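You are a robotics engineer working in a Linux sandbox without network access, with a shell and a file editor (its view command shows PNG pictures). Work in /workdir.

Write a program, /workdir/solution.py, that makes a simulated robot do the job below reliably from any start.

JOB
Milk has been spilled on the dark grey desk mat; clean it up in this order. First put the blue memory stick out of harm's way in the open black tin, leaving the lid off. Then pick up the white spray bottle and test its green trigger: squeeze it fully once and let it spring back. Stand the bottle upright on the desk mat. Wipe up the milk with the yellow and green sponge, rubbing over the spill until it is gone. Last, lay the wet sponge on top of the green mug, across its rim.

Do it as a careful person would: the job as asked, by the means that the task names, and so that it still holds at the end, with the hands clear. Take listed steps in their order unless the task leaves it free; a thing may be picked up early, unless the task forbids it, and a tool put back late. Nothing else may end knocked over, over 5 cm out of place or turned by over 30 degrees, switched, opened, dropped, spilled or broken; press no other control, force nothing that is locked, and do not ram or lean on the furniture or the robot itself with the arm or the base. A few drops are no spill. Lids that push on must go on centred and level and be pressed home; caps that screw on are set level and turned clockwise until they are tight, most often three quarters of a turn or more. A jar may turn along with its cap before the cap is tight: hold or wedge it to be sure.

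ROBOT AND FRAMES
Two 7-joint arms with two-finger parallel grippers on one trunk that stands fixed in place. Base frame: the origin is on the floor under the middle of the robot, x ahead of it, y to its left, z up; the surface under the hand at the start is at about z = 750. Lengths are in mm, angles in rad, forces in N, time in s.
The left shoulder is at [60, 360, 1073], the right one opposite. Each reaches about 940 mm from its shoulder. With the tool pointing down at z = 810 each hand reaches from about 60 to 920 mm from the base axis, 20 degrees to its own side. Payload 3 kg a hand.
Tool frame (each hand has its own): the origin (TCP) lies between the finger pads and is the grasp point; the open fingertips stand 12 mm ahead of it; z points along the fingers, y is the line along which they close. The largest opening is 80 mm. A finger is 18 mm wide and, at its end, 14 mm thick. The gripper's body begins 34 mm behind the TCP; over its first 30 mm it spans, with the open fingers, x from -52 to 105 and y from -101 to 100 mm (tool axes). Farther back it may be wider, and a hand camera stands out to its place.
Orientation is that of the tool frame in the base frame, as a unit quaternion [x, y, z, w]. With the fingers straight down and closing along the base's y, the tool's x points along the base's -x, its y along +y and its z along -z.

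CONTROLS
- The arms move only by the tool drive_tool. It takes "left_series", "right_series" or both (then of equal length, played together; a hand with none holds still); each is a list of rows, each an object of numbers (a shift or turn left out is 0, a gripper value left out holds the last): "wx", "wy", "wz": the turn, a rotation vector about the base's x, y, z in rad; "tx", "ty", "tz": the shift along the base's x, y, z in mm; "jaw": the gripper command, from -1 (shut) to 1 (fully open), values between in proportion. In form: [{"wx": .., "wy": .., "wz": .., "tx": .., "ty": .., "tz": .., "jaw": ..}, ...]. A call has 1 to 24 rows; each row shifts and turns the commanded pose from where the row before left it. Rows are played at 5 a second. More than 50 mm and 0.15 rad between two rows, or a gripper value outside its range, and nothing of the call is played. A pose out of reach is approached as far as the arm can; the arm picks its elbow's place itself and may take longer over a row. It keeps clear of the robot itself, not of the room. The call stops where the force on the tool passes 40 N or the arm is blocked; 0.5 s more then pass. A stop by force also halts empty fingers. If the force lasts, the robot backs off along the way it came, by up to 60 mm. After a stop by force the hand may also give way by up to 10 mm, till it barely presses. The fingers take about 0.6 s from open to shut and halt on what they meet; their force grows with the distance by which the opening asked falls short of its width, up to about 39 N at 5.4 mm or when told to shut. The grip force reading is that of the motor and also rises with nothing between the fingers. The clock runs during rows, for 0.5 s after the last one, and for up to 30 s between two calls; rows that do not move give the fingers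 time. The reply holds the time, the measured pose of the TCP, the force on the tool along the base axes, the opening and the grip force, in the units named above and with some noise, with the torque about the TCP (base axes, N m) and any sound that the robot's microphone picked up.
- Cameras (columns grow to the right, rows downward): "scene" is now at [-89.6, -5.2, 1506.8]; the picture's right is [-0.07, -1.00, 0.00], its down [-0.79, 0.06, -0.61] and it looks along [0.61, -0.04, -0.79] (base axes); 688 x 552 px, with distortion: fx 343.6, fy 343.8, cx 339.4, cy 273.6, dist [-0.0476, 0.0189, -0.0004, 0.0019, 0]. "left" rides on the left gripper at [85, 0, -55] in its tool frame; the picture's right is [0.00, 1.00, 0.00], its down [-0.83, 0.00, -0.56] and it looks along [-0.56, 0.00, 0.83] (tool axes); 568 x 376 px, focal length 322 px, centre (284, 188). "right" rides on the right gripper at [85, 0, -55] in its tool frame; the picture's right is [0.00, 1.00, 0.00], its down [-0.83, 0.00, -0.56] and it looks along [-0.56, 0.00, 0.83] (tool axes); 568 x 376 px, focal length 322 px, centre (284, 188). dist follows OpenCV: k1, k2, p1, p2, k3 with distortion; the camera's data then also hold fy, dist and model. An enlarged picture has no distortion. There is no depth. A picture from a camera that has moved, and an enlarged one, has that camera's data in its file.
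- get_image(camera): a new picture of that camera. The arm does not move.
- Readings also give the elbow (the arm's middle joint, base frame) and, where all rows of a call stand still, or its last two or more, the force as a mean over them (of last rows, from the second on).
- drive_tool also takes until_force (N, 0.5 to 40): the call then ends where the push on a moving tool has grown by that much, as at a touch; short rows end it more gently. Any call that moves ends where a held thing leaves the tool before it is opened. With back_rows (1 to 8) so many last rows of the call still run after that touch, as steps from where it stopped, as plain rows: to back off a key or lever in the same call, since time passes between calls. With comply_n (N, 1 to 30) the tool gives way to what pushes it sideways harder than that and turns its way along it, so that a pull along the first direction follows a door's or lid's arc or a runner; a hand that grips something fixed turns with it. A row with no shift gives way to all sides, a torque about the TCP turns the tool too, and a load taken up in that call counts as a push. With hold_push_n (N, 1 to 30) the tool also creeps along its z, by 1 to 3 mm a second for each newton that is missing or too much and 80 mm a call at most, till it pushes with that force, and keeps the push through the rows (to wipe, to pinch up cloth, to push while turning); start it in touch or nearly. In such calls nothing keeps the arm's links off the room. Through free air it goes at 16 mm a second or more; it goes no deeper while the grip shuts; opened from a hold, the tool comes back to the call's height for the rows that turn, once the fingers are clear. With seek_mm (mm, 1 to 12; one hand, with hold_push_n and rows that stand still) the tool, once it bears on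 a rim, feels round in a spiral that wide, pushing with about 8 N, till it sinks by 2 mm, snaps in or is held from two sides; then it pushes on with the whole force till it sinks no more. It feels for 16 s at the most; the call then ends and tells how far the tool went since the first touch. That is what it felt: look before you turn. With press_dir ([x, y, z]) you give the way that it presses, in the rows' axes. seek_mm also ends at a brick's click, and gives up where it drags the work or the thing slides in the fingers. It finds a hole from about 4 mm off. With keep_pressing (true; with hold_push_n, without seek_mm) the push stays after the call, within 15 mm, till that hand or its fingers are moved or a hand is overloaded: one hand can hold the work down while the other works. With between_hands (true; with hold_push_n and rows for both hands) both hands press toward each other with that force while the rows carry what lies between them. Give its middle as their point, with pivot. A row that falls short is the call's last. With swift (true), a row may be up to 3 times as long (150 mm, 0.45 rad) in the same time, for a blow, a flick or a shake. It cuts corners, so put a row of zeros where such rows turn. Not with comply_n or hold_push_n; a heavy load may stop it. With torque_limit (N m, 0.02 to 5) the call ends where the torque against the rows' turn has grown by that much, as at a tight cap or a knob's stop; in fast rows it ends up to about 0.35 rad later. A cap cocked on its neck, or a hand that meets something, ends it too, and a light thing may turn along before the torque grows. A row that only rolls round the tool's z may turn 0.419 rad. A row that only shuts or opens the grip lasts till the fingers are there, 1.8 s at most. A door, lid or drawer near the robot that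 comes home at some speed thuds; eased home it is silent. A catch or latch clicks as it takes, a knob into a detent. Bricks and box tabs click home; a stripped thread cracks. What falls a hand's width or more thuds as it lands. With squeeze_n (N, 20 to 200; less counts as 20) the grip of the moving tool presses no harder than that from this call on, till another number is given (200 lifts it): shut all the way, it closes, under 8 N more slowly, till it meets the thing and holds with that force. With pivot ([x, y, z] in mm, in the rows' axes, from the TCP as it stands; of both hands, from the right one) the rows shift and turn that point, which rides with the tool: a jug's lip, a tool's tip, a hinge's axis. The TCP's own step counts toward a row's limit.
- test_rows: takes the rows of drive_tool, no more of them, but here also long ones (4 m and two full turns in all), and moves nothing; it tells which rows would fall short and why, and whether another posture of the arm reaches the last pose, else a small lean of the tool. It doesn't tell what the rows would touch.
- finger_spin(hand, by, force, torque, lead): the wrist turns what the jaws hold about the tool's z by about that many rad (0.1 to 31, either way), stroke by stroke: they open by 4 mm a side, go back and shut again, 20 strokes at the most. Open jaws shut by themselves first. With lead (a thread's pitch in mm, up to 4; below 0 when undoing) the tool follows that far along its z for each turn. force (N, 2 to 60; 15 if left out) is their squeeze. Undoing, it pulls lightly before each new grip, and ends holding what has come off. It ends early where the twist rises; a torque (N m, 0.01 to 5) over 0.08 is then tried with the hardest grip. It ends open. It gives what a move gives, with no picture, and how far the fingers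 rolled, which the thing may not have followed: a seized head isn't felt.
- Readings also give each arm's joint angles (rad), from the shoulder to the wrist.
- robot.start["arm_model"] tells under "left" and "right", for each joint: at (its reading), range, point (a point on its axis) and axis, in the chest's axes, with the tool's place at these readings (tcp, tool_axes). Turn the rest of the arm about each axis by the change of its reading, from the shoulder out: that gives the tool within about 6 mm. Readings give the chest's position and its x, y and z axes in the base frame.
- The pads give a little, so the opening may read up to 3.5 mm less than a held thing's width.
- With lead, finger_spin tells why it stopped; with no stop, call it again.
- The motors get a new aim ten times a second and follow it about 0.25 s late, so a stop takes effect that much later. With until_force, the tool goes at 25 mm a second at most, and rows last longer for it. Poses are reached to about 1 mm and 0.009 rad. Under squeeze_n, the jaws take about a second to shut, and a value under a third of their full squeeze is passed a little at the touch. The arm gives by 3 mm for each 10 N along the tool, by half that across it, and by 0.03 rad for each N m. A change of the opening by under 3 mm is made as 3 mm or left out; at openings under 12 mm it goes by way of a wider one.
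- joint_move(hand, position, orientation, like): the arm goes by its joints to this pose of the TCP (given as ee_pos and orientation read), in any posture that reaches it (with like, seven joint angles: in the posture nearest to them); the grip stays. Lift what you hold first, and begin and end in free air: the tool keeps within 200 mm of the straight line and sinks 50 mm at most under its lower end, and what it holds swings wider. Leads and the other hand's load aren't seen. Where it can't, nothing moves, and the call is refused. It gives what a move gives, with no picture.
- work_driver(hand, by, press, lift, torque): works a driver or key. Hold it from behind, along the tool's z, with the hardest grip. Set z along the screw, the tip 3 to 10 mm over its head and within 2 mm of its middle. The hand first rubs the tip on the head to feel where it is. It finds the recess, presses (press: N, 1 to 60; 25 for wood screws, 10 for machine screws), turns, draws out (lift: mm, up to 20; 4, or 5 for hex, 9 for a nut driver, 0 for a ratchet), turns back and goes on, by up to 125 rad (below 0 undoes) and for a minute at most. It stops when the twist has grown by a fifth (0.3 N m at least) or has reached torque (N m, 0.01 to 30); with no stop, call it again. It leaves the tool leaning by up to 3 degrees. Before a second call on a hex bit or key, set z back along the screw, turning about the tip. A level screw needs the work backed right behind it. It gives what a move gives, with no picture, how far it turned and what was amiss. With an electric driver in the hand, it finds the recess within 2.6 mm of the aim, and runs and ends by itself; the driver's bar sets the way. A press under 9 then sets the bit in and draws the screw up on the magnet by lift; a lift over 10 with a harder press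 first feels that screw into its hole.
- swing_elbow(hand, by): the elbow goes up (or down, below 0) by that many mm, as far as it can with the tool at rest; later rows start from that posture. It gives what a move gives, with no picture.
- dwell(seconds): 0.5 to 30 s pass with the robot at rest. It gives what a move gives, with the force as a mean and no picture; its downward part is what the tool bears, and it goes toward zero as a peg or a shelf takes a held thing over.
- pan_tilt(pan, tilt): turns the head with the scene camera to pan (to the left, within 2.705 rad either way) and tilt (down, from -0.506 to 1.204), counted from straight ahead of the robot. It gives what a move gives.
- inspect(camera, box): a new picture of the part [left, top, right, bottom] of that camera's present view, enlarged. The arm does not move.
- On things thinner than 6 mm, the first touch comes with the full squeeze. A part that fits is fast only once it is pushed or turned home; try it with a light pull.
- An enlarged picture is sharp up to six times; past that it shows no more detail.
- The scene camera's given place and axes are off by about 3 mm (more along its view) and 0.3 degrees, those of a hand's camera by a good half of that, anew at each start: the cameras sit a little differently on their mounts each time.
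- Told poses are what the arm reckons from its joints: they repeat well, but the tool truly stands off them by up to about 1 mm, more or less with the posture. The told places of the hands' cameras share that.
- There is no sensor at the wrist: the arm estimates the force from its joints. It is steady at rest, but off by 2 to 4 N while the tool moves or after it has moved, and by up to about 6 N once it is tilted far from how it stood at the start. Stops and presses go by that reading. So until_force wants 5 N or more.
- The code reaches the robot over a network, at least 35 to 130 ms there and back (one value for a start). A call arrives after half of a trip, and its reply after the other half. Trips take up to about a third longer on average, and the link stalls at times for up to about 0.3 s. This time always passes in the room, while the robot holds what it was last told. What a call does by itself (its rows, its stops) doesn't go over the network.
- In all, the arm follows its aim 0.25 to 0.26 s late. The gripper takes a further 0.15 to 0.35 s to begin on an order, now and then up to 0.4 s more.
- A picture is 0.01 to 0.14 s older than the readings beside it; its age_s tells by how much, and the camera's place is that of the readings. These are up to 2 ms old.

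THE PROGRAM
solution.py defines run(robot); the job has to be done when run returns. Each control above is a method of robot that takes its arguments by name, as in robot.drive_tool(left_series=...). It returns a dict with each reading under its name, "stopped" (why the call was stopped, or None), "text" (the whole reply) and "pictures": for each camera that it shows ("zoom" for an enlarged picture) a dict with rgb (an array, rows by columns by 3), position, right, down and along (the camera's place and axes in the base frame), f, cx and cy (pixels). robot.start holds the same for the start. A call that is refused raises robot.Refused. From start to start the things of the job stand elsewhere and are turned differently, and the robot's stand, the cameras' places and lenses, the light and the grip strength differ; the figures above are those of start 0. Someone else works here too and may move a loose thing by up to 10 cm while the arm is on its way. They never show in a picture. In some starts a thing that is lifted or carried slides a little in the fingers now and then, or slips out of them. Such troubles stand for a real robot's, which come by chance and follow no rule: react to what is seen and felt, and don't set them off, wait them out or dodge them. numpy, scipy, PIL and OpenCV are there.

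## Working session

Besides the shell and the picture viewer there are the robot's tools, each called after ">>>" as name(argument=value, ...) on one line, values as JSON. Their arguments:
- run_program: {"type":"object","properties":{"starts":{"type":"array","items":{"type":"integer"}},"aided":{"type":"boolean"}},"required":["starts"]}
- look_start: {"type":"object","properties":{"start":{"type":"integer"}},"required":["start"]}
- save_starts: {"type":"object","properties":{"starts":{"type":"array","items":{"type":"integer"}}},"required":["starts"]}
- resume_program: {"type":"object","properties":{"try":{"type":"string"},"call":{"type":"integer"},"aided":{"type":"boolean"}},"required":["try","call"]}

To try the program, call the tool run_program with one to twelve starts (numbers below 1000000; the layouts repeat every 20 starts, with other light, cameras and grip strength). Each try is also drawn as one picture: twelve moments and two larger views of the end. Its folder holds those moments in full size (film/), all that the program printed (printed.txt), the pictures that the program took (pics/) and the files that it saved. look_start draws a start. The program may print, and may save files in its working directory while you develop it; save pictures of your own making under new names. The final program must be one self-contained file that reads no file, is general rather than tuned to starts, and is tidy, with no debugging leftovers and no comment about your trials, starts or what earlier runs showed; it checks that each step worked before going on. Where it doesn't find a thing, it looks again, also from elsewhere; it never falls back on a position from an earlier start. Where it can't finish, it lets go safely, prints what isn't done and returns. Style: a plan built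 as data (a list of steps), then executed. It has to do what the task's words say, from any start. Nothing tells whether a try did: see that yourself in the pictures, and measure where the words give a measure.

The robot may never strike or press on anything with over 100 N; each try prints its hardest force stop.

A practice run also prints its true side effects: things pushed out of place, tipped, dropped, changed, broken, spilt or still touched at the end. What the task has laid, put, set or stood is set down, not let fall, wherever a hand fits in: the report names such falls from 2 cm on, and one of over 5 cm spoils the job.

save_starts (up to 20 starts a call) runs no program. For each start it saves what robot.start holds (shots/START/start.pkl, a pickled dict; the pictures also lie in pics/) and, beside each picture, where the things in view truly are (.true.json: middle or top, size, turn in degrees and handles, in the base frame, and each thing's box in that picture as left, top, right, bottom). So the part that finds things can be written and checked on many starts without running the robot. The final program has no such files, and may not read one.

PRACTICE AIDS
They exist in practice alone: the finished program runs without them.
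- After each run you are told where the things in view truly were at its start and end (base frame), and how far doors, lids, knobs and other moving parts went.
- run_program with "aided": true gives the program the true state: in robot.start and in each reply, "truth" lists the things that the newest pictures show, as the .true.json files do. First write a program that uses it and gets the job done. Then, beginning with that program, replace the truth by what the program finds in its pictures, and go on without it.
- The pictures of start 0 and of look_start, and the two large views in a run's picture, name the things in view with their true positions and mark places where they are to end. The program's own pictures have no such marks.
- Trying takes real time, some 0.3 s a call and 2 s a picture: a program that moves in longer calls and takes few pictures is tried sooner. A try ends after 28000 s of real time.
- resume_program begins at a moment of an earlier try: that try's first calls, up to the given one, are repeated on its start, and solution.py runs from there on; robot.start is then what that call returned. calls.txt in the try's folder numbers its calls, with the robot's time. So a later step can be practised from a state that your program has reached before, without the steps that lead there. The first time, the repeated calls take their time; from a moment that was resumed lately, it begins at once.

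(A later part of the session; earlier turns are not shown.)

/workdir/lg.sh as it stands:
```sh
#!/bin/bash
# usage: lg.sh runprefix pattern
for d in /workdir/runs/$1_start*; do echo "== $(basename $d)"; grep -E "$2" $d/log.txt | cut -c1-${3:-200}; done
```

>>> run_program(starts=[3100,4202,5304,6405,7507,8610,9711,10813,11914,13015], aided=false)

```text
start 3100: the program ran to its end; ended at 187 s after 131 calls; force stops 0; side effects: none; picture: runs/025_start3100/film.png
truly, at the start (base frame, mm): memory stick middle [648.0, -717.0, 754.0], turned 165.0 degrees; tin middle [450.0, -616.0, 758.0], turned -18.0 degrees; spray bottle middle [493.0, -474.0, 885.0], turned 167.0 degrees; spray bottle trigger middle [529.0, -482.0, 975.0], turned to -0.0 degrees (shut 0.0, open 20.0); desk mat middle [554.0, 64.0, 752.0], turned -90.0 degrees; sponge middle [600.0, -330.0, 770.0]; mug middle [648.0, -465.0, 797.0], turned 97.0 degrees; number pad zero key middle [597.0, -59.0, 777.0], slid to -0.0 (shut 0.0, open 4.0); number pad full stop key middle [600.0, -88.0, 777.0], slid to -0.0 (shut 0.0, open 4.0); right arrow key middle [594.0, -26.0, 777.0], slid to -0.0 (shut 0.0, open 4.0); down arrow key middle [592.0, -7.0, 777.0], slid to -0.0 (shut 0.0, open 4.0); number pad enter key middle [611.0, -106.0, 777.0], slid to -0.0 (shut 0.0, open 4.0); number pad two key middle [617.0, -67.0, 777.0], slid to -0.0 (shut 0.0, open 4.0); number pad one key middle [615.0, -48.0, 777.0], slid to -0.0 (shut 0.0, open 4.0); number pad three key middle [619.0, -86.0, 777.0], slid to -0.0 (shut 0.0, open 4.0); left arrow key middle [590.0, 12.0, 777.0], slid to -0.0 (shut 0.0, open 4.0)
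truly, at the end (base frame, mm): memory stick middle [446.0, -615.0, 758.0], turned 72.0 degrees; tin middle [450.0, -616.0, 758.0], turned -18.0 degrees; spray bottle middle [459.0, -34.0, 889.0], turned 0.0 degrees; spray bottle trigger middle [422.0, -34.0, 979.0], turned to -0.0 degrees (shut 0.0, open 20.0); desk mat middle [554.0, 64.0, 752.0], turned -90.0 degrees; sponge middle [651.0, -483.0, 861.0]; mug middle [648.0, -465.0, 797.0], turned 97.0 degrees; system key middle [567.0, 275.0, 777.0], slid to -0.0 (shut 0.0, open 4.0); control key middle [565.0, 299.0, 777.0], slid to -0.0 (shut 0.0, open 4.0); alt key middle [569.0, 252.0, 777.0], slid to -0.0 (shut 0.0, open 4.0); shift key middle [584.0, 291.0, 777.0], slid to -0.0 (shut 0.0, open 4.0); letter z key middle [587.0, 260.0, 777.0], slid to -0.0 (shut 0.0, open 4.0); letter x key middle [589.0, 241.0, 777.0], slid to -0.0 (shut 0.0, open 4.0); letter c key middle [591.0, 222.0, 777.0], slid to -0.0 (shut 0.0, open 4.0); space key middle [575.0, 180.0, 777.0], slid to -0.0 (shut 0.0, open 4.0); letter a key middle [605.0, 272.0, 777.0], slid to -0.0 (shut 0.0, open 4.0)
truly, parts that move: spray bottle trigger turns from 0 (shut) to 20 (open) degrees: -0 at the start, -0 to 20 on the way, -0 at the end; number pad zero key slides from 0 (shut) to 4 (open) mm: -0 at the start, -0 to -0 on the way, -0 at the end; number pad full stop key slides from 0 (shut) to 4 (open) mm: -0 at the start, -0 to -0 on the way, -0 at the end; right arrow key slides from 0 (shut) to 4 (open) mm: -0 at the start, -0 to -0 on the way, -0 at the end; down arrow key slides from 0 (shut) to 4 (open) mm: -0 at the start, -0 to -0 on the way, -0 at the end; number pad enter key slides from 0 (shut) to 4 (open) mm: -0 at the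 start, -0 to -0 on the way, -0 at the end; number pad two key slides from 0 (shut) to 4 (open) mm: -0 at the start, -0 to -0 on the way, -0 at the end; number pad one key slides from 0 (shut) to 4 (open) mm: -0 at the start, -0 to -0 on the way, -0 at the end
The job is done.

start 4202: the program ran to its end; ended at 199 s after 138 calls; force stops 0; side effects: none; picture: runs/025_start4202/film.png
truly, at the start (base frame, mm): memory stick middle [648.0, -667.0, 754.0], turned 165.0 degrees; tin middle [489.0, -516.0, 758.0], turned 32.0 degrees; spray bottle middle [384.0, -406.0, 885.0], turned 97.0 degrees; spray bottle trigger middle [389.0, -443.0, 975.0], turned to -0.0 degrees (shut 0.0, open 20.0); desk mat middle [554.0, 114.0, 752.0], turned -90.0 degrees; sponge middle [600.0, -280.0, 770.0]; mug middle [645.0, -415.0, 797.0], turned -82.0 degrees; number pad zero key middle [597.0, -9.0, 777.0], slid to -0.0 (shut 0.0, open 4.0); number pad full stop key middle [600.0, -38.0, 777.0], slid to -0.0 (shut 0.0, open 4.0); right arrow key middle [594.0, 24.0, 777.0], slid to -0.0 (shut 0.0, open 4.0); down arrow key middle [592.0, 43.0, 777.0], slid to -0.0 (shut 0.0, open 4.0); number pad enter key middle [611.0, -56.0, 777.0], slid to -0.0 (shut 0.0, open 4.0); number pad two key middle [617.0, -17.0, 777.0], slid to -0.0 (shut 0.0, open 4.0); number pad one key middle [615.0, 2.0, 777.0], slid to -0.0 (shut 0.0, open 4.0); number pad three key middle [619.0, -36.0, 777.0], slid to -0.0 (shut 0.0, open 4.0); tablet plug middle [657.0, -587.0, 781.0], turned -167.0 degrees
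truly, at the end (base frame, mm): memory stick middle [496.0, -512.0, 758.0], turned 124.0 degrees; tin middle [489.0, -516.0, 758.0], turned 33.0 degrees; spray bottle middle [462.0, 17.0, 889.0], turned 0.0 degrees; spray bottle trigger middle [425.0, 17.0, 979.0], turned to -0.0 degrees (shut 0.0, open 20.0); desk mat middle [554.0, 114.0, 752.0], turned -90.0 degrees; sponge middle [642.0, -397.0, 861.0]; mug middle [645.0, -415.0, 797.0], turned -82.0 degrees; system key middle [567.0, 325.0, 777.0], slid to -0.0 (shut 0.0, open 4.0); control key middle [565.0, 349.0, 777.0], slid to -0.0 (shut 0.0, open 4.0); alt key middle [569.0, 302.0, 777.0], slid to -0.0 (shut 0.0, open 4.0); shift key middle [584.0, 341.0, 777.0], slid to -0.0 (shut 0.0, open 4.0); letter z key middle [587.0, 310.0, 777.0], slid to -0.0 (shut 0.0, open 4.0); letter x key middle [589.0, 291.0, 777.0], slid to -0.0 (shut 0.0, open 4.0); letter c key middle [591.0, 272.0, 777.0], slid to -0.0 (shut 0.0, open 4.0); letter a key middle [605.0, 322.0, 777.0], slid to -0.0 (shut 0.0, open 4.0); space key middle [575.0, 230.0, 777.0], slid to -0.0 (shut 0.0, open 4.0)
truly, parts that move: spray bottle trigger turns from 0 (shut) to 20 (open) degrees: -0 at the start, -0 to 20 on the way, -0 at the end; number pad zero key slides from 0 (shut) to 4 (open) mm: -0 at the start, -0 to -0 on the way, -0 at the end; number pad full stop key slides from 0 (shut) to 4 (open) mm: -0 at the start, -0 to -0 on the way, -0 at the end; right arrow key slides from 0 (shut) to 4 (open) mm: -0 at the start, -0 to -0 on the way, -0 at the end; down arrow key slides from 0 (shut) to 4 (open) mm: -0 at the start, -0 to -0 on the way, -0 at the end; number pad enter key slides from 0 (shut) to 4 (open) mm: -0 at the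 start, -0 to -0 on the way, -0 at the end; number pad two key slides from 0 (shut) to 4 (open) mm: -0 at the start, -0 to -0 on the way, -0 at the end; number pad one key slides from 0 (shut) to 4 (open) mm: -0 at the start, -0 to -0 on the way, -0 at the end
The job is done.

start 5304: the program ran to its end; ended at 206 s after 135 calls; force stops 0; side effects: none; picture: runs/025_start5304/film.png
truly, at the start (base frame, mm): memory stick middle [698.0, -667.0, 754.0], turned 165.0 degrees; tin middle [493.0, -601.0, 758.0], turned -2.0 degrees; spray bottle middle [471.0, -468.0, 885.0], turned -96.0 degrees; spray bottle trigger middle [475.0, -431.0, 975.0], turned to -0.0 degrees (shut 0.0, open 20.0); desk mat middle [604.0, 114.0, 752.0], turned -90.0 degrees; sponge middle [650.0, -280.0, 770.0]; mug middle [682.0, -466.0, 797.0], turned -170.0 degrees; battery pack middle [135.0, -885.0, 785.0], turned 166.0 degrees; battery pack middle [290.0, -870.0, 785.0], turned 173.0 degrees; battery pack middle [235.0, -925.0, 785.0], turned -156.0 degrees; computer mouse middle [576.0, -167.0, 774.0], turned -88.0 degrees; left mouse button middle [611.0, -157.0, 781.0], slid to -0.0 (shut 0.0, open 1.0); mouse wheel middle [612.0, -171.0, 782.0], turned to -0.0 degrees (shut 0.0, open 360.0); memory stick middle [60.0, -894.0, 754.0], turned -20.0 degrees; right mouse button middle [612.0, -185.0, 779.0], slid to -0.0 (shut 0.0, open 1.0); number pad full stop key middle [650.0, -38.0, 777.0], slid to -0.0 (shut 0.0, open 4.0)
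truly, at the end (base frame, mm): memory stick middle [492.0, -601.0, 758.0], turned 59.0 degrees; tin middle [493.0, -601.0, 758.0], turned -2.0 degrees; spray bottle middle [521.0, 13.0, 889.0], turned 0.0 degrees; spray bottle trigger middle [484.0, 13.0, 979.0], turned to -0.0 degrees (shut 0.0, open 20.0); desk mat middle [604.0, 114.0, 752.0], turned -90.0 degrees; sponge middle [700.0, -463.0, 861.0]; mug middle [682.0, -466.0, 797.0], turned -170.0 degrees; system key middle [617.0, 325.0, 777.0], slid to -0.0 (shut 0.0, open 4.0); control key middle [615.0, 349.0, 777.0], slid to -0.0 (shut 0.0, open 4.0); alt key middle [619.0, 302.0, 777.0], slid to -0.0 (shut 0.0, open 4.0); shift key middle [634.0, 341.0, 777.0], slid to -0.0 (shut 0.0, open 4.0); letter z key middle [637.0, 310.0, 777.0], slid to -0.0 (shut 0.0, open 4.0); letter x key middle [639.0, 291.0, 777.0], slid to -0.0 (shut 0.0, open 4.0); letter c key middle [641.0, 272.0, 777.0], slid to -0.0 (shut 0.0, open 4.0); letter a key middle [655.0, 322.0, 777.0], slid to -0.0 (shut 0.0, open 4.0); caps lock key middle [653.0, 348.0, 777.0], slid to -0.0 (shut 0.0, open 4.0)
truly, parts that move: spray bottle trigger turns from 0 (shut) to 20 (open) degrees: -0 at the start, -0 to 20 on the way, -0 at the end; left mouse button slides from 0 (shut) to 1 (open) mm: -0 at the start, -0 to -0 on the way, -0 at the end; mouse wheel turns from 0 (shut) to 360 (open) degrees: -0 at the start, -0 to -0 on the way, 0 at the end; right mouse button slides from 0 (shut) to 1 (open) mm: -0 at the start, -0 to -0 on the way, -0 at the end; number pad full stop key slides from 0 (shut) to 4 (open) mm: -0 at the start, -0 to -0 on the way, -0 at the end; charger switch turns from -12 (shut) to 12 (open) degrees: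 -12 at the start, -12 to -12 on the way, -12 at the end; space key slides from 0 (shut) to 4 (open) mm: -0 at the start, -0 to -0 on the way, -0 at the end; second alt key slides from 0 (shut) to 4 (open) mm: -0 at the start, -0 to -0 on the way, -0 at the end
The job is done.

start 6405: the program ran to its end; ended at 206 s after 136 calls; force stops 0; side effects: none; picture: runs/025_start6405/film.png
truly, at the start (base frame, mm): memory stick middle [698.0, -667.0, 754.0], turned 165.0 degrees; tin middle [519.0, -532.0, 758.0], turned 71.0 degrees; spray bottle middle [537.0, -400.0, 885.0], turned 0.0 degrees; spray bottle trigger middle [501.0, -400.0, 975.0], turned to -0.0 degrees (shut 0.0, open 20.0); desk mat middle [604.0, 114.0, 752.0], turned -90.0 degrees; sponge middle [650.0, -280.0, 770.0]; mug middle [705.0, -424.0, 797.0], turned -162.0 degrees; number pad one key middle [665.0, 2.0, 777.0], slid to -0.0 (shut 0.0, open 4.0); number pad four key middle [684.0, 4.0, 777.0], slid to -0.0 (shut 0.0, open 4.0); number pad two key middle [667.0, -17.0, 777.0], slid to -0.0 (shut 0.0, open 4.0); number pad five key middle [686.0, -15.0, 777.0], slid to -0.0 (shut 0.0, open 4.0); tablet middle [884.0, 145.0, 1000.0], turned -90.0 degrees; number pad zero key middle [647.0, -9.0, 777.0], slid to -0.0 (shut 0.0, open 4.0); number pad seven key middle [703.0, 6.0, 778.0], slid to -0.0 (shut 0.0, open 4.0); number pad eight key middle [705.0, -13.0, 778.0], slid to -0.0 (shut 0.0, open 4.0); number pad three key middle [669.0, -36.0, 777.0], slid to -0.0 (shut 0.0, open 4.0)
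truly, at the end (base frame, mm): memory stick middle [521.0, -534.0, 758.0], turned 161.0 degrees; tin middle [520.0, -532.0, 758.0], turned 70.0 degrees; spray bottle middle [513.0, 16.0, 889.0], turned 0.0 degrees; spray bottle trigger middle [477.0, 16.0, 979.0], turned to -0.0 degrees (shut 0.0, open 20.0); desk mat middle [604.0, 114.0, 752.0], turned -90.0 degrees; sponge middle [722.0, -417.0, 861.0]; mug middle [705.0, -424.0, 797.0], turned -162.0 degrees; system key middle [617.0, 325.0, 777.0], slid to -0.0 (shut 0.0, open 4.0); control key middle [615.0, 349.0, 777.0], slid to -0.0 (shut 0.0, open 4.0); alt key middle [619.0, 302.0, 777.0], slid to -0.0 (shut 0.0, open 4.0); shift key middle [634.0, 341.0, 777.0], slid to -0.0 (shut 0.0, open 4.0); letter z key middle [637.0, 310.0, 777.0], slid to -0.0 (shut 0.0, open 4.0); letter x key middle [639.0, 291.0, 777.0], slid to -0.0 (shut 0.0, open 4.0); letter c key middle [641.0, 272.0, 777.0], slid to -0.0 (shut 0.0, open 4.0); caps lock key middle [653.0, 348.0, 777.0], slid to -0.0 (shut 0.0, open 4.0); letter a key middle [655.0, 322.0, 777.0], slid to -0.0 (shut 0.0, open 4.0)
truly, parts that move: spray bottle trigger turns from 0 (shut) to 20 (open) degrees: -0 at the start, -0 to 20 on the way, -0 at the end; number pad one key slides from 0 (shut) to 4 (open) mm: -0 at the start, -0 to -0 on the way, -0 at the end; number pad four key slides from 0 (shut) to 4 (open) mm: -0 at the start, -0 to -0 on the way, -0 at the end; number pad two key slides from 0 (shut) to 4 (open) mm: -0 at the start, -0 to -0 on the way, -0 at the end; number pad five key slides from 0 (shut) to 4 (open) mm: -0 at the start, -0 to -0 on the way, -0 at the end; number pad zero key slides from 0 (shut) to 4 (open) mm: -0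 at the start, -0 to -0 on the way, -0 at the end; number pad seven key slides from 0 (shut) to 4 (open) mm: -0 at the start, -0 to -0 on the way, -0 at the end; number pad eight key slides from 0 (shut) to 4 (open) mm: -0 at the start, -0 to -0 on the way, -0 at the end
The job is done.

start 7507: the program ran to its end; ended at 194 s after 135 calls; force stops 0; side effects: none; picture: runs/025_start7507/film.png
truly, at the start (base frame, mm): memory stick middle [598.0, -717.0, 754.0], turned 165.0 degrees; tin middle [428.0, -633.0, 758.0], turned 57.0 degrees; spray bottle middle [458.0, -468.0, 885.0], turned 49.0 degrees; spray bottle trigger middle [434.0, -495.0, 975.0], turned to -0.0 degrees (shut 0.0, open 20.0); desk mat middle [504.0, 64.0, 752.0], turned -90.0 degrees; sponge middle [550.0, -330.0, 770.0]; mug middle [617.0, -522.0, 797.0], turned -87.0 degrees; tablet middle [784.0, 95.0, 1000.0], turned -90.0 degrees; curved monitor middle [831.0, 104.0, 1142.0], turned -90.0 degrees; pen middle [746.0, -223.0, 912.0], turned -2.0 degrees; headphone level knob middle [728.0, -83.0, 823.0], turned to 0.0 degrees (shut 0.0, open 270.0); audio interface power switch middle [732.0, -28.0, 821.0], turned to 12.0 degrees (shut -12.0, open 12.0); number pad one key middle [565.0, -48.0, 777.0], slid to -0.0 (shut 0.0, open 4.0); number pad four key middle [584.0, -46.0, 777.0], slid to -0.0 (shut 0.0, open 4.0); number pad two key middle [567.0, -67.0, 777.0], slid to -0.0 (shut 0.0, open 4.0); number pad zero key middle [547.0, -59.0, 777.0], slid to -0.0 (shut 0.0, open 4.0)
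truly, at the end (base frame, mm): memory stick middle [427.0, -633.0, 758.0], turned 148.0 degrees; tin middle [427.0, -632.0, 758.0], turned 58.0 degrees; spray bottle middle [420.0, -33.0, 889.0], turned 0.0 degrees; spray bottle trigger middle [383.0, -33.0, 979.0], turned to -0.0 degrees (shut 0.0, open 20.0); desk mat middle [504.0, 64.0, 752.0], turned -90.0 degrees; sponge middle [618.0, -504.0, 861.0]; mug middle [617.0, -522.0, 797.0], turned -87.0 degrees; system key middle [517.0, 275.0, 777.0], slid to -0.0 (shut 0.0, open 4.0); control key middle [515.0, 299.0, 777.0], slid to -0.0 (shut 0.0, open 4.0); alt key middle [519.0, 252.0, 777.0], slid to -0.0 (shut 0.0, open 4.0); shift key middle [534.0, 291.0, 777.0], slid to -0.0 (shut 0.0, open 4.0); letter z key middle [537.0, 260.0, 777.0], slid to -0.0 (shut 0.0, open 4.0); letter x key middle [539.0, 241.0, 777.0], slid to -0.0 (shut 0.0, open 4.0); letter c key middle [541.0, 222.0, 777.0], slid to -0.0 (shut 0.0, open 4.0); letter a key middle [555.0, 272.0, 777.0], slid to -0.0 (shut 0.0, open 4.0); caps lock key middle [553.0, 298.0, 777.0], slid to -0.0 (shut 0.0, open 4.0)
truly, parts that move: spray bottle trigger turns from 0 (shut) to 20 (open) degrees: -0 at the start, -0 to 20 on the way, -0 at the end; headphone level knob turns from 0 (shut) to 270 (open) degrees: 0 at the start, 0 to 0 on the way, 0 at the end; audio interface power switch turns from -12 (shut) to 12 (open) degrees: 12 at the start, 12 to 12 on the way, 12 at the end; number pad one key slides from 0 (shut) to 4 (open) mm: -0 at the start, -0 to -0 on the way, -0 at the end; number pad four key slides from 0 (shut) to 4 (open) mm: -0 at the start, -0 to -0 on the way, -0 at the end; number pad two key slides from 0 (shut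) to 4 (open) mm: -0 at the start, -0 to -0 on the way, -0 at the end; number pad zero key slides from 0 (shut) to 4 (open) mm: -0 at the start, -0 to -0 on the way, -0 at the end; space key slides from 0 (shut) to 4 (open) mm: -0 at the start, -0 to -0 on the way, -0 at the end
The job is done.

start 8610: the program ran to its end; ended at 186 s after 133 calls; force stops 0; side effects: none; picture: runs/025_start8610/film.png
truly, at the start (base frame, mm): memory stick middle [648.0, -667.0, 754.0], turned 165.0 degrees; tin middle [461.0, -532.0, 758.0], turned 139.0 degrees; spray bottle middle [464.0, -405.0, 885.0], turned -36.0 degrees; spray bottle trigger middle [434.0, -383.0, 975.0], turned to -0.0 degrees (shut 0.0, open 20.0); desk mat middle [554.0, 114.0, 752.0], turned -90.0 degrees; sponge middle [600.0, -280.0, 770.0]; mug middle [609.0, -463.0, 797.0], turned 79.0 degrees; left mouse button middle [561.0, -157.0, 781.0], slid to -0.0 (shut 0.0, open 1.0); mouse wheel middle [562.0, -171.0, 782.0], turned to -0.0 degrees (shut 0.0, open 360.0); number pad full stop key middle [600.0, -38.0, 777.0], slid to -0.0 (shut 0.0, open 4.0); computer mouse middle [526.0, -167.0, 774.0], turned -88.0 degrees; number pad enter key middle [611.0, -56.0, 777.0], slid to -0.0 (shut 0.0, open 4.0); number pad zero key middle [597.0, -9.0, 777.0], slid to -0.0 (shut 0.0, open 4.0); right mouse button middle [562.0, -185.0, 779.0], slid to -0.0 (shut 0.0, open 1.0); number pad three key middle [619.0, -36.0, 777.0], slid to -0.0 (shut 0.0, open 4.0); number pad two key middle [617.0, -17.0, 777.0], slid to -0.0 (shut 0.0, open 4.0)
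truly, at the end (base frame, mm): memory stick middle [458.0, -531.0, 758.0], turned 51.0 degrees; tin middle [461.0, -532.0, 758.0], turned 139.0 degrees; spray bottle middle [466.0, 16.0, 889.0], turned 0.0 degrees; spray bottle trigger middle [430.0, 16.0, 979.0], turned to -0.0 degrees (shut 0.0, open 20.0); desk mat middle [554.0, 114.0, 752.0], turned -90.0 degrees; sponge middle [605.0, -481.0, 861.0]; mug middle [609.0, -463.0, 797.0], turned 79.0 degrees; system key middle [567.0, 325.0, 777.0], slid to -0.0 (shut 0.0, open 4.0); control key middle [565.0, 349.0, 777.0], slid to -0.0 (shut 0.0, open 4.0); alt key middle [569.0, 302.0, 777.0], slid to -0.0 (shut 0.0, open 4.0); shift key middle [584.0, 341.0, 777.0], slid to -0.0 (shut 0.0, open 4.0); letter z key middle [587.0, 310.0, 777.0], slid to -0.0 (shut 0.0, open 4.0); letter x key middle [589.0, 291.0, 777.0], slid to -0.0 (shut 0.0, open 4.0); letter c key middle [591.0, 272.0, 777.0], slid to -0.0 (shut 0.0, open 4.0); caps lock key middle [603.0, 348.0, 777.0], slid to -0.0 (shut 0.0, open 4.0); letter a key middle [605.0, 322.0, 777.0], slid to -0.0 (shut 0.0, open 4.0)
truly, parts that move: spray bottle trigger turns from 0 (shut) to 20 (open) degrees: -0 at the start, -0 to 20 on the way, -0 at the end; left mouse button slides from 0 (shut) to 1 (open) mm: -0 at the start, -0 to -0 on the way, -0 at the end; mouse wheel turns from 0 (shut) to 360 (open) degrees: -0 at the start, -0 to -0 on the way, 0 at the end; number pad full stop key slides from 0 (shut) to 4 (open) mm: -0 at the start, -0 to -0 on the way, -0 at the end; number pad enter key slides from 0 (shut) to 4 (open) mm: -0 at the start, -0 to -0 on the way, -0 at the end; number pad zero key slides from 0 (shut) to 4 (open) mm: -0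 at the start, -0 to -0 on the way, -0 at the end; right mouse button slides from 0 (shut) to 1 (open) mm: -0 at the start, -0 to -0 on the way, -0 at the end; number pad three key slides from 0 (shut) to 4 (open) mm: -0 at the start, -0 to -0 on the way, -0 at the end
The job is done.

start 9711: the program ran to its end; ended at 196 s after 136 calls; force stops 0; side effects: none; picture: runs/025_start9711/film.png
truly, at the start (base frame, mm): memory stick middle [648.0, -667.0, 754.0], turned 165.0 degrees; tin middle [499.0, -561.0, 758.0], turned -25.0 degrees; spray bottle middle [427.0, -412.0, 885.0], turned 26.0 degrees; spray bottle trigger middle [394.0, -428.0, 975.0], turned to -0.0 degrees (shut 0.0, open 20.0); desk mat middle [554.0, 114.0, 752.0], turned -90.0 degrees; sponge middle [600.0, -280.0, 770.0]; mug middle [629.0, -398.0, 797.0], turned 18.0 degrees; tablet plug middle [657.0, -587.0, 781.0], turned -167.0 degrees; left mouse button middle [561.0, -157.0, 781.0], slid to -0.0 (shut 0.0, open 1.0); computer mouse middle [526.0, -167.0, 774.0], turned -88.0 degrees; mouse wheel middle [562.0, -171.0, 782.0], turned to -0.0 degrees (shut 0.0, open 360.0); memory stick middle [601.0, -653.0, 754.0], turned 172.0 degrees; number pad full stop key middle [600.0, -38.0, 777.0], slid to -0.0 (shut 0.0, open 4.0); number pad zero key middle [597.0, -9.0, 777.0], slid to -0.0 (shut 0.0, open 4.0); right arrow key middle [594.0, 24.0, 777.0], slid to -0.0 (shut 0.0, open 4.0); right mouse button middle [562.0, -185.0, 779.0], slid to -0.0 (shut 0.0, open 1.0)
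truly, at the end (base frame, mm): memory stick middle [506.0, -566.0, 758.0], turned 67.0 degrees; tin middle [499.0, -561.0, 758.0], turned -25.0 degrees; spray bottle middle [468.0, 18.0, 889.0], turned 0.0 degrees; spray bottle trigger middle [431.0, 18.0, 979.0], turned to -0.0 degrees (shut 0.0, open 20.0); desk mat middle [554.0, 114.0, 752.0], turned -90.0 degrees; sponge middle [613.0, -403.0, 861.0]; mug middle [629.0, -398.0, 797.0], turned 18.0 degrees; system key middle [567.0, 325.0, 777.0], slid to -0.0 (shut 0.0, open 4.0); control key middle [565.0, 349.0, 777.0], slid to -0.0 (shut 0.0, open 4.0); alt key middle [569.0, 302.0, 777.0], slid to -0.0 (shut 0.0, open 4.0); shift key middle [584.0, 341.0, 777.0], slid to -0.0 (shut 0.0, open 4.0); letter z key middle [587.0, 310.0, 777.0], slid to -0.0 (shut 0.0, open 4.0); letter x key middle [589.0, 291.0, 777.0], slid to -0.0 (shut 0.0, open 4.0); letter c key middle [591.0, 272.0, 777.0], slid to -0.0 (shut 0.0, open 4.0); letter a key middle [605.0, 322.0, 777.0], slid to -0.0 (shut 0.0, open 4.0); caps lock key middle [603.0, 348.0, 777.0], slid to -0.0 (shut 0.0, open 4.0)
truly, parts that move: spray bottle trigger turns from 0 (shut) to 20 (open) degrees: -0 at the start, -0 to 20 on the way, -0 at the end; left mouse button slides from 0 (shut) to 1 (open) mm: -0 at the start, -0 to -0 on the way, -0 at the end; mouse wheel turns from 0 (shut) to 360 (open) degrees: -0 at the start, -0 to -0 on the way, -0 at the end; number pad full stop key slides from 0 (shut) to 4 (open) mm: -0 at the start, -0 to -0 on the way, -0 at the end; number pad zero key slides from 0 (shut) to 4 (open) mm: -0 at the start, -0 to -0 on the way, -0 at the end; right arrow key slides from 0 (shut) to 4 (open) mm: -0 at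 the start, -0 to -0 on the way, -0 at the end; right mouse button slides from 0 (shut) to 1 (open) mm: -0 at the start, -0 to -0 on the way, -0 at the end; space key slides from 0 (shut) to 4 (open) mm: -0 at the start, -0 to -0 on the way, -0 at the end
The job is done.

start 10813: the program ran to its end; ended at 205 s after 133 calls; force stops 0; side effects: none; picture: runs/025_start10813/film.png
truly, at the start (base frame, mm): memory stick middle [648.0, -667.0, 754.0], turned 165.0 degrees; tin middle [414.0, -581.0, 758.0], turned 99.0 degrees; spray bottle middle [510.0, -488.0, 885.0], turned -109.0 degrees; spray bottle trigger middle [522.0, -453.0, 975.0], turned to -0.0 degrees (shut 0.0, open 20.0); desk mat middle [554.0, 114.0, 752.0], turned -90.0 degrees; sponge middle [600.0, -280.0, 770.0]; mug middle [647.0, -470.0, 797.0], turned 175.0 degrees; battery pack middle [240.0, -870.0, 785.0], turned 173.0 degrees; battery pack middle [185.0, -925.0, 785.0], turned -156.0 degrees; left mouse button middle [561.0, -157.0, 781.0], slid to -0.0 (shut 0.0, open 1.0); computer mouse middle [526.0, -167.0, 774.0], turned -88.0 degrees; mouse wheel middle [562.0, -171.0, 782.0], turned to -0.0 degrees (shut 0.0, open 360.0); right mouse button middle [562.0, -185.0, 779.0], slid to -0.0 (shut 0.0, open 1.0); number pad full stop key middle [600.0, -38.0, 777.0], slid to -0.0 (shut 0.0, open 4.0); number pad zero key middle [597.0, -9.0, 777.0], slid to -0.0 (shut 0.0, open 4.0); number pad enter key middle [611.0, -56.0, 777.0], slid to -0.0 (shut 0.0, open 4.0)
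truly, at the end (base frame, mm): memory stick middle [417.0, -590.0, 758.0], turned 11.0 degrees; tin middle [415.0, -581.0, 758.0], turned 99.0 degrees; spray bottle middle [465.0, 18.0, 889.0], turned 0.0 degrees; spray bottle trigger middle [429.0, 18.0, 979.0], turned to -0.0 degrees (shut 0.0, open 20.0); desk mat middle [554.0, 114.0, 752.0], turned -90.0 degrees; sponge middle [667.0, -473.0, 861.0]; mug middle [647.0, -470.0, 797.0], turned 175.0 degrees; system key middle [567.0, 325.0, 777.0], slid to -0.0 (shut 0.0, open 4.0); control key middle [565.0, 349.0, 777.0], slid to -0.0 (shut 0.0, open 4.0); alt key middle [569.0, 302.0, 777.0], slid to -0.0 (shut 0.0, open 4.0); shift key middle [584.0, 341.0, 777.0], slid to -0.0 (shut 0.0, open 4.0); letter z key middle [587.0, 310.0, 777.0], slid to -0.0 (shut 0.0, open 4.0); letter x key middle [589.0, 291.0, 777.0], slid to -0.0 (shut 0.0, open 4.0); letter c key middle [591.0, 272.0, 777.0], slid to -0.0 (shut 0.0, open 4.0); caps lock key middle [603.0, 348.0, 777.0], slid to -0.0 (shut 0.0, open 4.0); letter a key middle [605.0, 322.0, 777.0], slid to -0.0 (shut 0.0, open 4.0)
truly, parts that move: spray bottle trigger turns from 0 (shut) to 20 (open) degrees: -0 at the start, -0 to 20 on the way, -0 at the end; left mouse button slides from 0 (shut) to 1 (open) mm: -0 at the start, -0 to -0 on the way, -0 at the end; mouse wheel turns from 0 (shut) to 360 (open) degrees: -0 at the start, -0 to -0 on the way, -0 at the end; right mouse button slides from 0 (shut) to 1 (open) mm: -0 at the start, -0 to -0 on the way, -0 at the end; number pad full stop key slides from 0 (shut) to 4 (open) mm: -0 at the start, -0 to -0 on the way, -0 at the end; number pad zero key slides from 0 (shut) to 4 (open) mm: -0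 at the start, -0 to -0 on the way, -0 at the end; number pad enter key slides from 0 (shut) to 4 (open) mm: -0 at the start, -0 to -0 on the way, -0 at the end; space key slides from 0 (shut) to 4 (open) mm: -0 at the start, -0 to -0 on the way, -0 at the end
The job is done.

start 11914: the program ran to its end; ended at 195 s after 132 calls; force stops 0; side effects: none; picture: runs/025_start11914/film.png
truly, at the start (base frame, mm): memory stick middle [648.0, -667.0, 754.0], turned 165.0 degrees; tin middle [486.0, -589.0, 758.0], turned -22.0 degrees; spray bottle middle [518.0, -414.0, 885.0], turned 103.0 degrees; spray bottle trigger middle [526.0, -450.0, 975.0], turned to -0.0 degrees (shut 0.0, open 20.0); desk mat middle [554.0, 114.0, 752.0], turned -90.0 degrees; sponge middle [600.0, -280.0, 770.0]; mug middle [644.0, -424.0, 797.0], turned 4.0 degrees; left mouse button middle [561.0, -157.0, 781.0], slid to -0.0 (shut 0.0, open 1.0); computer mouse middle [526.0, -167.0, 774.0], turned -88.0 degrees; number pad full stop key middle [600.0, -38.0, 777.0], slid to -0.0 (shut 0.0, open 4.0); number pad zero key middle [597.0, -9.0, 777.0], slid to -0.0 (shut 0.0, open 4.0); mouse wheel middle [562.0, -171.0, 782.0], turned to -0.0 degrees (shut 0.0, open 360.0); right arrow key middle [594.0, 24.0, 777.0], slid to -0.0 (shut 0.0, open 4.0); number pad enter key middle [611.0, -56.0, 777.0], slid to -0.0 (shut 0.0, open 4.0); down arrow key middle [592.0, 43.0, 777.0], slid to -0.0 (shut 0.0, open 4.0); right mouse button middle [562.0, -185.0, 779.0], slid to -0.0 (shut 0.0, open 1.0)
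truly, at the end (base frame, mm): memory stick middle [484.0, -590.0, 758.0], turned 70.0 degrees; tin middle [485.0, -591.0, 758.0], turned -21.0 degrees; spray bottle middle [471.0, 16.0, 889.0], turned 0.0 degrees; spray bottle trigger middle [434.0, 16.0, 979.0], turned to -0.0 degrees (shut 0.0, open 20.0); desk mat middle [554.0, 114.0, 752.0], turned -90.0 degrees; sponge middle [626.0, -426.0, 861.0]; mug middle [644.0, -424.0, 797.0], turned 4.0 degrees; system key middle [567.0, 325.0, 777.0], slid to -0.0 (shut 0.0, open 4.0); control key middle [565.0, 349.0, 777.0], slid to -0.0 (shut 0.0, open 4.0); alt key middle [569.0, 302.0, 777.0], slid to -0.0 (shut 0.0, open 4.0); shift key middle [584.0, 341.0, 777.0], slid to -0.0 (shut 0.0, open 4.0); letter z key middle [587.0, 310.0, 777.0], slid to -0.0 (shut 0.0, open 4.0); letter x key middle [589.0, 291.0, 777.0], slid to -0.0 (shut 0.0, open 4.0); letter c key middle [591.0, 272.0, 777.0], slid to -0.0 (shut 0.0, open 4.0); space key middle [575.0, 230.0, 777.0], slid to -0.0 (shut 0.0, open 4.0); letter a key middle [605.0, 322.0, 777.0], slid to -0.0 (shut 0.0, open 4.0)
truly, parts that move: spray bottle trigger turns from 0 (shut) to 20 (open) degrees: -0 at the start, -0 to 20 on the way, -0 at the end; left mouse button slides from 0 (shut) to 1 (open) mm: -0 at the start, -0 to -0 on the way, -0 at the end; number pad full stop key slides from 0 (shut) to 4 (open) mm: -0 at the start, -0 to -0 on the way, -0 at the end; number pad zero key slides from 0 (shut) to 4 (open) mm: -0 at the start, -0 to -0 on the way, -0 at the end; mouse wheel turns from 0 (shut) to 360 (open) degrees: -0 at the start, -0 to -0 on the way, 0 at the end; right arrow key slides from 0 (shut) to 4 (open) mm: -0 at the start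, -0 to -0 on the way, -0 at the end; number pad enter key slides from 0 (shut) to 4 (open) mm: -0 at the start, -0 to -0 on the way, -0 at the end; down arrow key slides from 0 (shut) to 4 (open) mm: -0 at the start, -0 to -0 on the way, -0 at the end
The job is done.

start 13015: the program ran to its end; ended at 221 s after 158 calls; force stops 0; side effects: none; picture: runs/025_start13015/film.png
truly, at the start (base frame, mm): memory stick middle [648.0, -667.0, 754.0], turned 165.0 degrees; tin middle [518.0, -590.0, 758.0], turned -154.0 degrees; spray bottle middle [423.0, -422.0, 885.0], turned 26.0 degrees; spray bottle trigger middle [390.0, -438.0, 975.0], turned to -0.0 degrees (shut 0.0, open 20.0); desk mat middle [554.0, 114.0, 752.0], turned -90.0 degrees; sponge middle [600.0, -280.0, 770.0]; mug middle [632.0, -422.0, 797.0], turned -87.0 degrees; left mouse button middle [561.0, -157.0, 781.0], slid to -0.0 (shut 0.0, open 1.0); computer mouse middle [526.0, -167.0, 774.0], turned -88.0 degrees; mouse wheel middle [562.0, -171.0, 782.0], turned to -0.0 degrees (shut 0.0, open 360.0); number pad full stop key middle [600.0, -38.0, 777.0], slid to -0.0 (shut 0.0, open 4.0); number pad zero key middle [597.0, -9.0, 777.0], slid to -0.0 (shut 0.0, open 4.0); right arrow key middle [594.0, 24.0, 777.0], slid to -0.0 (shut 0.0, open 4.0); right mouse button middle [562.0, -185.0, 779.0], slid to -0.0 (shut 0.0, open 1.0); number pad enter key middle [611.0, -56.0, 777.0], slid to -0.0 (shut 0.0, open 4.0); down arrow key middle [592.0, 43.0, 777.0], slid to -0.0 (shut 0.0, open 4.0)
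truly, at the end (base frame, mm): memory stick middle [515.0, -591.0, 758.0], turned 116.0 degrees; tin middle [518.0, -590.0, 758.0], turned -154.0 degrees; spray bottle middle [463.0, 15.0, 889.0], turned 0.0 degrees; spray bottle trigger middle [427.0, 15.0, 979.0], turned to -0.0 degrees (shut 0.0, open 20.0); desk mat middle [554.0, 114.0, 752.0], turned -90.0 degrees; sponge middle [631.0, -405.0, 861.0]; mug middle [632.0, -422.0, 797.0], turned -87.0 degrees; system key middle [567.0, 325.0, 777.0], slid to -0.0 (shut 0.0, open 4.0); control key middle [565.0, 349.0, 777.0], slid to -0.0 (shut 0.0, open 4.0); alt key middle [569.0, 302.0, 777.0], slid to -0.0 (shut 0.0, open 4.0); shift key middle [584.0, 341.0, 777.0], slid to -0.0 (shut 0.0, open 4.0); letter z key middle [587.0, 310.0, 777.0], slid to -0.0 (shut 0.0, open 4.0); letter x key middle [589.0, 291.0, 777.0], slid to -0.0 (shut 0.0, open 4.0); letter c key middle [591.0, 272.0, 777.0], slid to -0.0 (shut 0.0, open 4.0); letter a key middle [605.0, 322.0, 777.0], slid to -0.0 (shut 0.0, open 4.0); space key middle [575.0, 230.0, 777.0], slid to -0.0 (shut 0.0, open 4.0)
truly, parts that move: spray bottle trigger turns from 0 (shut) to 20 (open) degrees: -0 at the start, -0 to 20 on the way, -0 at the end; left mouse button slides from 0 (shut) to 1 (open) mm: -0 at the start, -0 to -0 on the way, -0 at the end; mouse wheel turns from 0 (shut) to 360 (open) degrees: -0 at the start, -0 to -0 on the way, -0 at the end; number pad full stop key slides from 0 (shut) to 4 (open) mm: -0 at the start, -0 to -0 on the way, -0 at the end; number pad zero key slides from 0 (shut) to 4 (open) mm: -0 at the start, -0 to -0 on the way, -0 at the end; right arrow key slides from 0 (shut) to 4 (open) mm: -0 at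 the start, -0 to -0 on the way, -0 at the end; right mouse button slides from 0 (shut) to 1 (open) mm: -0 at the start, -0 to -0 on the way, -0 at the end; number pad enter key slides from 0 (shut) to 4 (open) mm: -0 at the start, -0 to -0 on the way, -0 at the end
The job is done.
```

```bash
cd /workdir; ./lg.sh 025 'SETBACK|CRASH|NOTFOUND|SOUND|passed|blocked' 140
```

```text
== 025_start10813
== 025_start11914
== 025_start13015
 59 SETBACK the bottle slid in the fingers
== 025_start3100
== 025_start4202
== 025_start5304
== 025_start6405
== 025_start7507
== 025_start8610
== 025_start9711
```

```bash
cd /workdir && cat build.sh && wc -l core.py src/*.py && grep -n -B12 -A12 -E 'SETBACK' runs/025_start13015/log.txt | cut -c1-200 | head -80
```

```text
#!/bin/bash
cd /workdir; cat src/p0_head.py src/p1_arm.py src/p2a_models.py src/p2b_sight.py src/p3_arm.py src/p4_world.py src/p5_steps.py > core.py
if [ "$1" = final ]; then cp core.py solution.py; elif [ "$1" = fault ]; then cat core.py src/dev_tail.py src/dev_faults.py > solution.py; echo "$2" >> solution.py; else cat core.py src/dev_tail.py > solution.py; fi
python -c "import solution" && wc -l core.py
  1317 core.py
    37 src/dev_faults.py
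    95 src/dev_tail.py
    74 src/p0_head.py
   147 src/p1_arm.py
    75 src/p2a_models.py
   172 src/p2b_sight.py
   196 src/p3_arm.py
   197 src/p4_world.py
   456 src/p5_steps.py
  2766 total
17- 30 take stick 17.2 21.9
18- 31 choose [27] [ 530.6 -584.4  767.2] z [   0.    0. -100.] room 41 [ 0.4  0.5 -0.8  2.3  0.6  0.6 -1.3]
19- 37 find tin 30 ev 0.76 7302 [ 517.8 -590.1  750. ] -154  
20- 40 release stick [ 530.  -584.4  770.3] [ 518.  -590.3  760.2] [-0.1, 0.7, 3.7]
21- 44 find tin 10 ev 0.77 8915 [ 517.9 -590.3  750. ] -154  
22- 44 find stick 30 ev 0.95 1045 [ 515.4 -590.9  758. ] 26  
23- 44 ===== squeeze_trigger 50.7 cpu 8
24- 45 choose [0] [ 425.  -419.7 1000. ] z [   0.    0. -100.] room 247 [-0.2 -0.6  0.   2.6  0.   1.1 -0.6]
25- 51 find bottle 30 ev 1.13 5704 [ 424.2 -421.6  750. ] -154  
26- 55 down bottle [ 0.   0.2 -0.2] ev 2.81 329 grip at [  0.   0. 250.]
27- 57 take bottle 23.9 21.7
28- 59 load right bottle ev 2.64 593 shift [  0.   0. -28.] turn [0. 0. 0.]  head 
29: 59 SETBACK the bottle slid in the fingers
30- 60 STOP drive_tool stopped in row 7 (right hand): the force on the tool changed [ 424.6 -421.3 1024.8] 23.9 22.2
31- 60 release bottle [ 424.6 -421.3 1024.8] [ 425.3 -421.2  746.9] [0.4, 2.4, -4.2]
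32- 63 choose [0] [ 395.1 -553.  1150. ] z [   0.    0. -100.] room 134 [-0.5 -0.5  0.   2.4  0.   1.3 -0.5]
33- 67 find bottle None ev 1.06 26305 [ 422.9 -418.8  750. ] -154  
34- 67 find mug None ev 0.75 19165 [ 633.6 -402.4  750. ] -89  
35- 67 find sponge None ev 0.91 9873 [ 601.1 -278.7  770. ] 90  
36- 68 choose [0] [ 422.9 -418.8 1000. ] z [   0.    0. -100.] room 247 [-0.2 -0.6 -0.   2.6 -0.   1.1 -0.6]
37- 72 find bottle 30 ev 1.11 5706 [ 422.  -420.7  750. ] -154  
38- 76 down bottle [-0.4  0.1 -0.9] ev 2.81 330 grip at [  0.   0. 250.]
39- 78 take bottle 23.9 22.0
40- 80 load right bottle ev 2.54 837 shift [0.  0.  0.4] turn [0. 0. 0.]  head 
41- 80 route [  39.8   13.6 1044.6] -144 [  38.6  202.1 1044.5] -141 [ 105.7  346.  1040.8] 180
```

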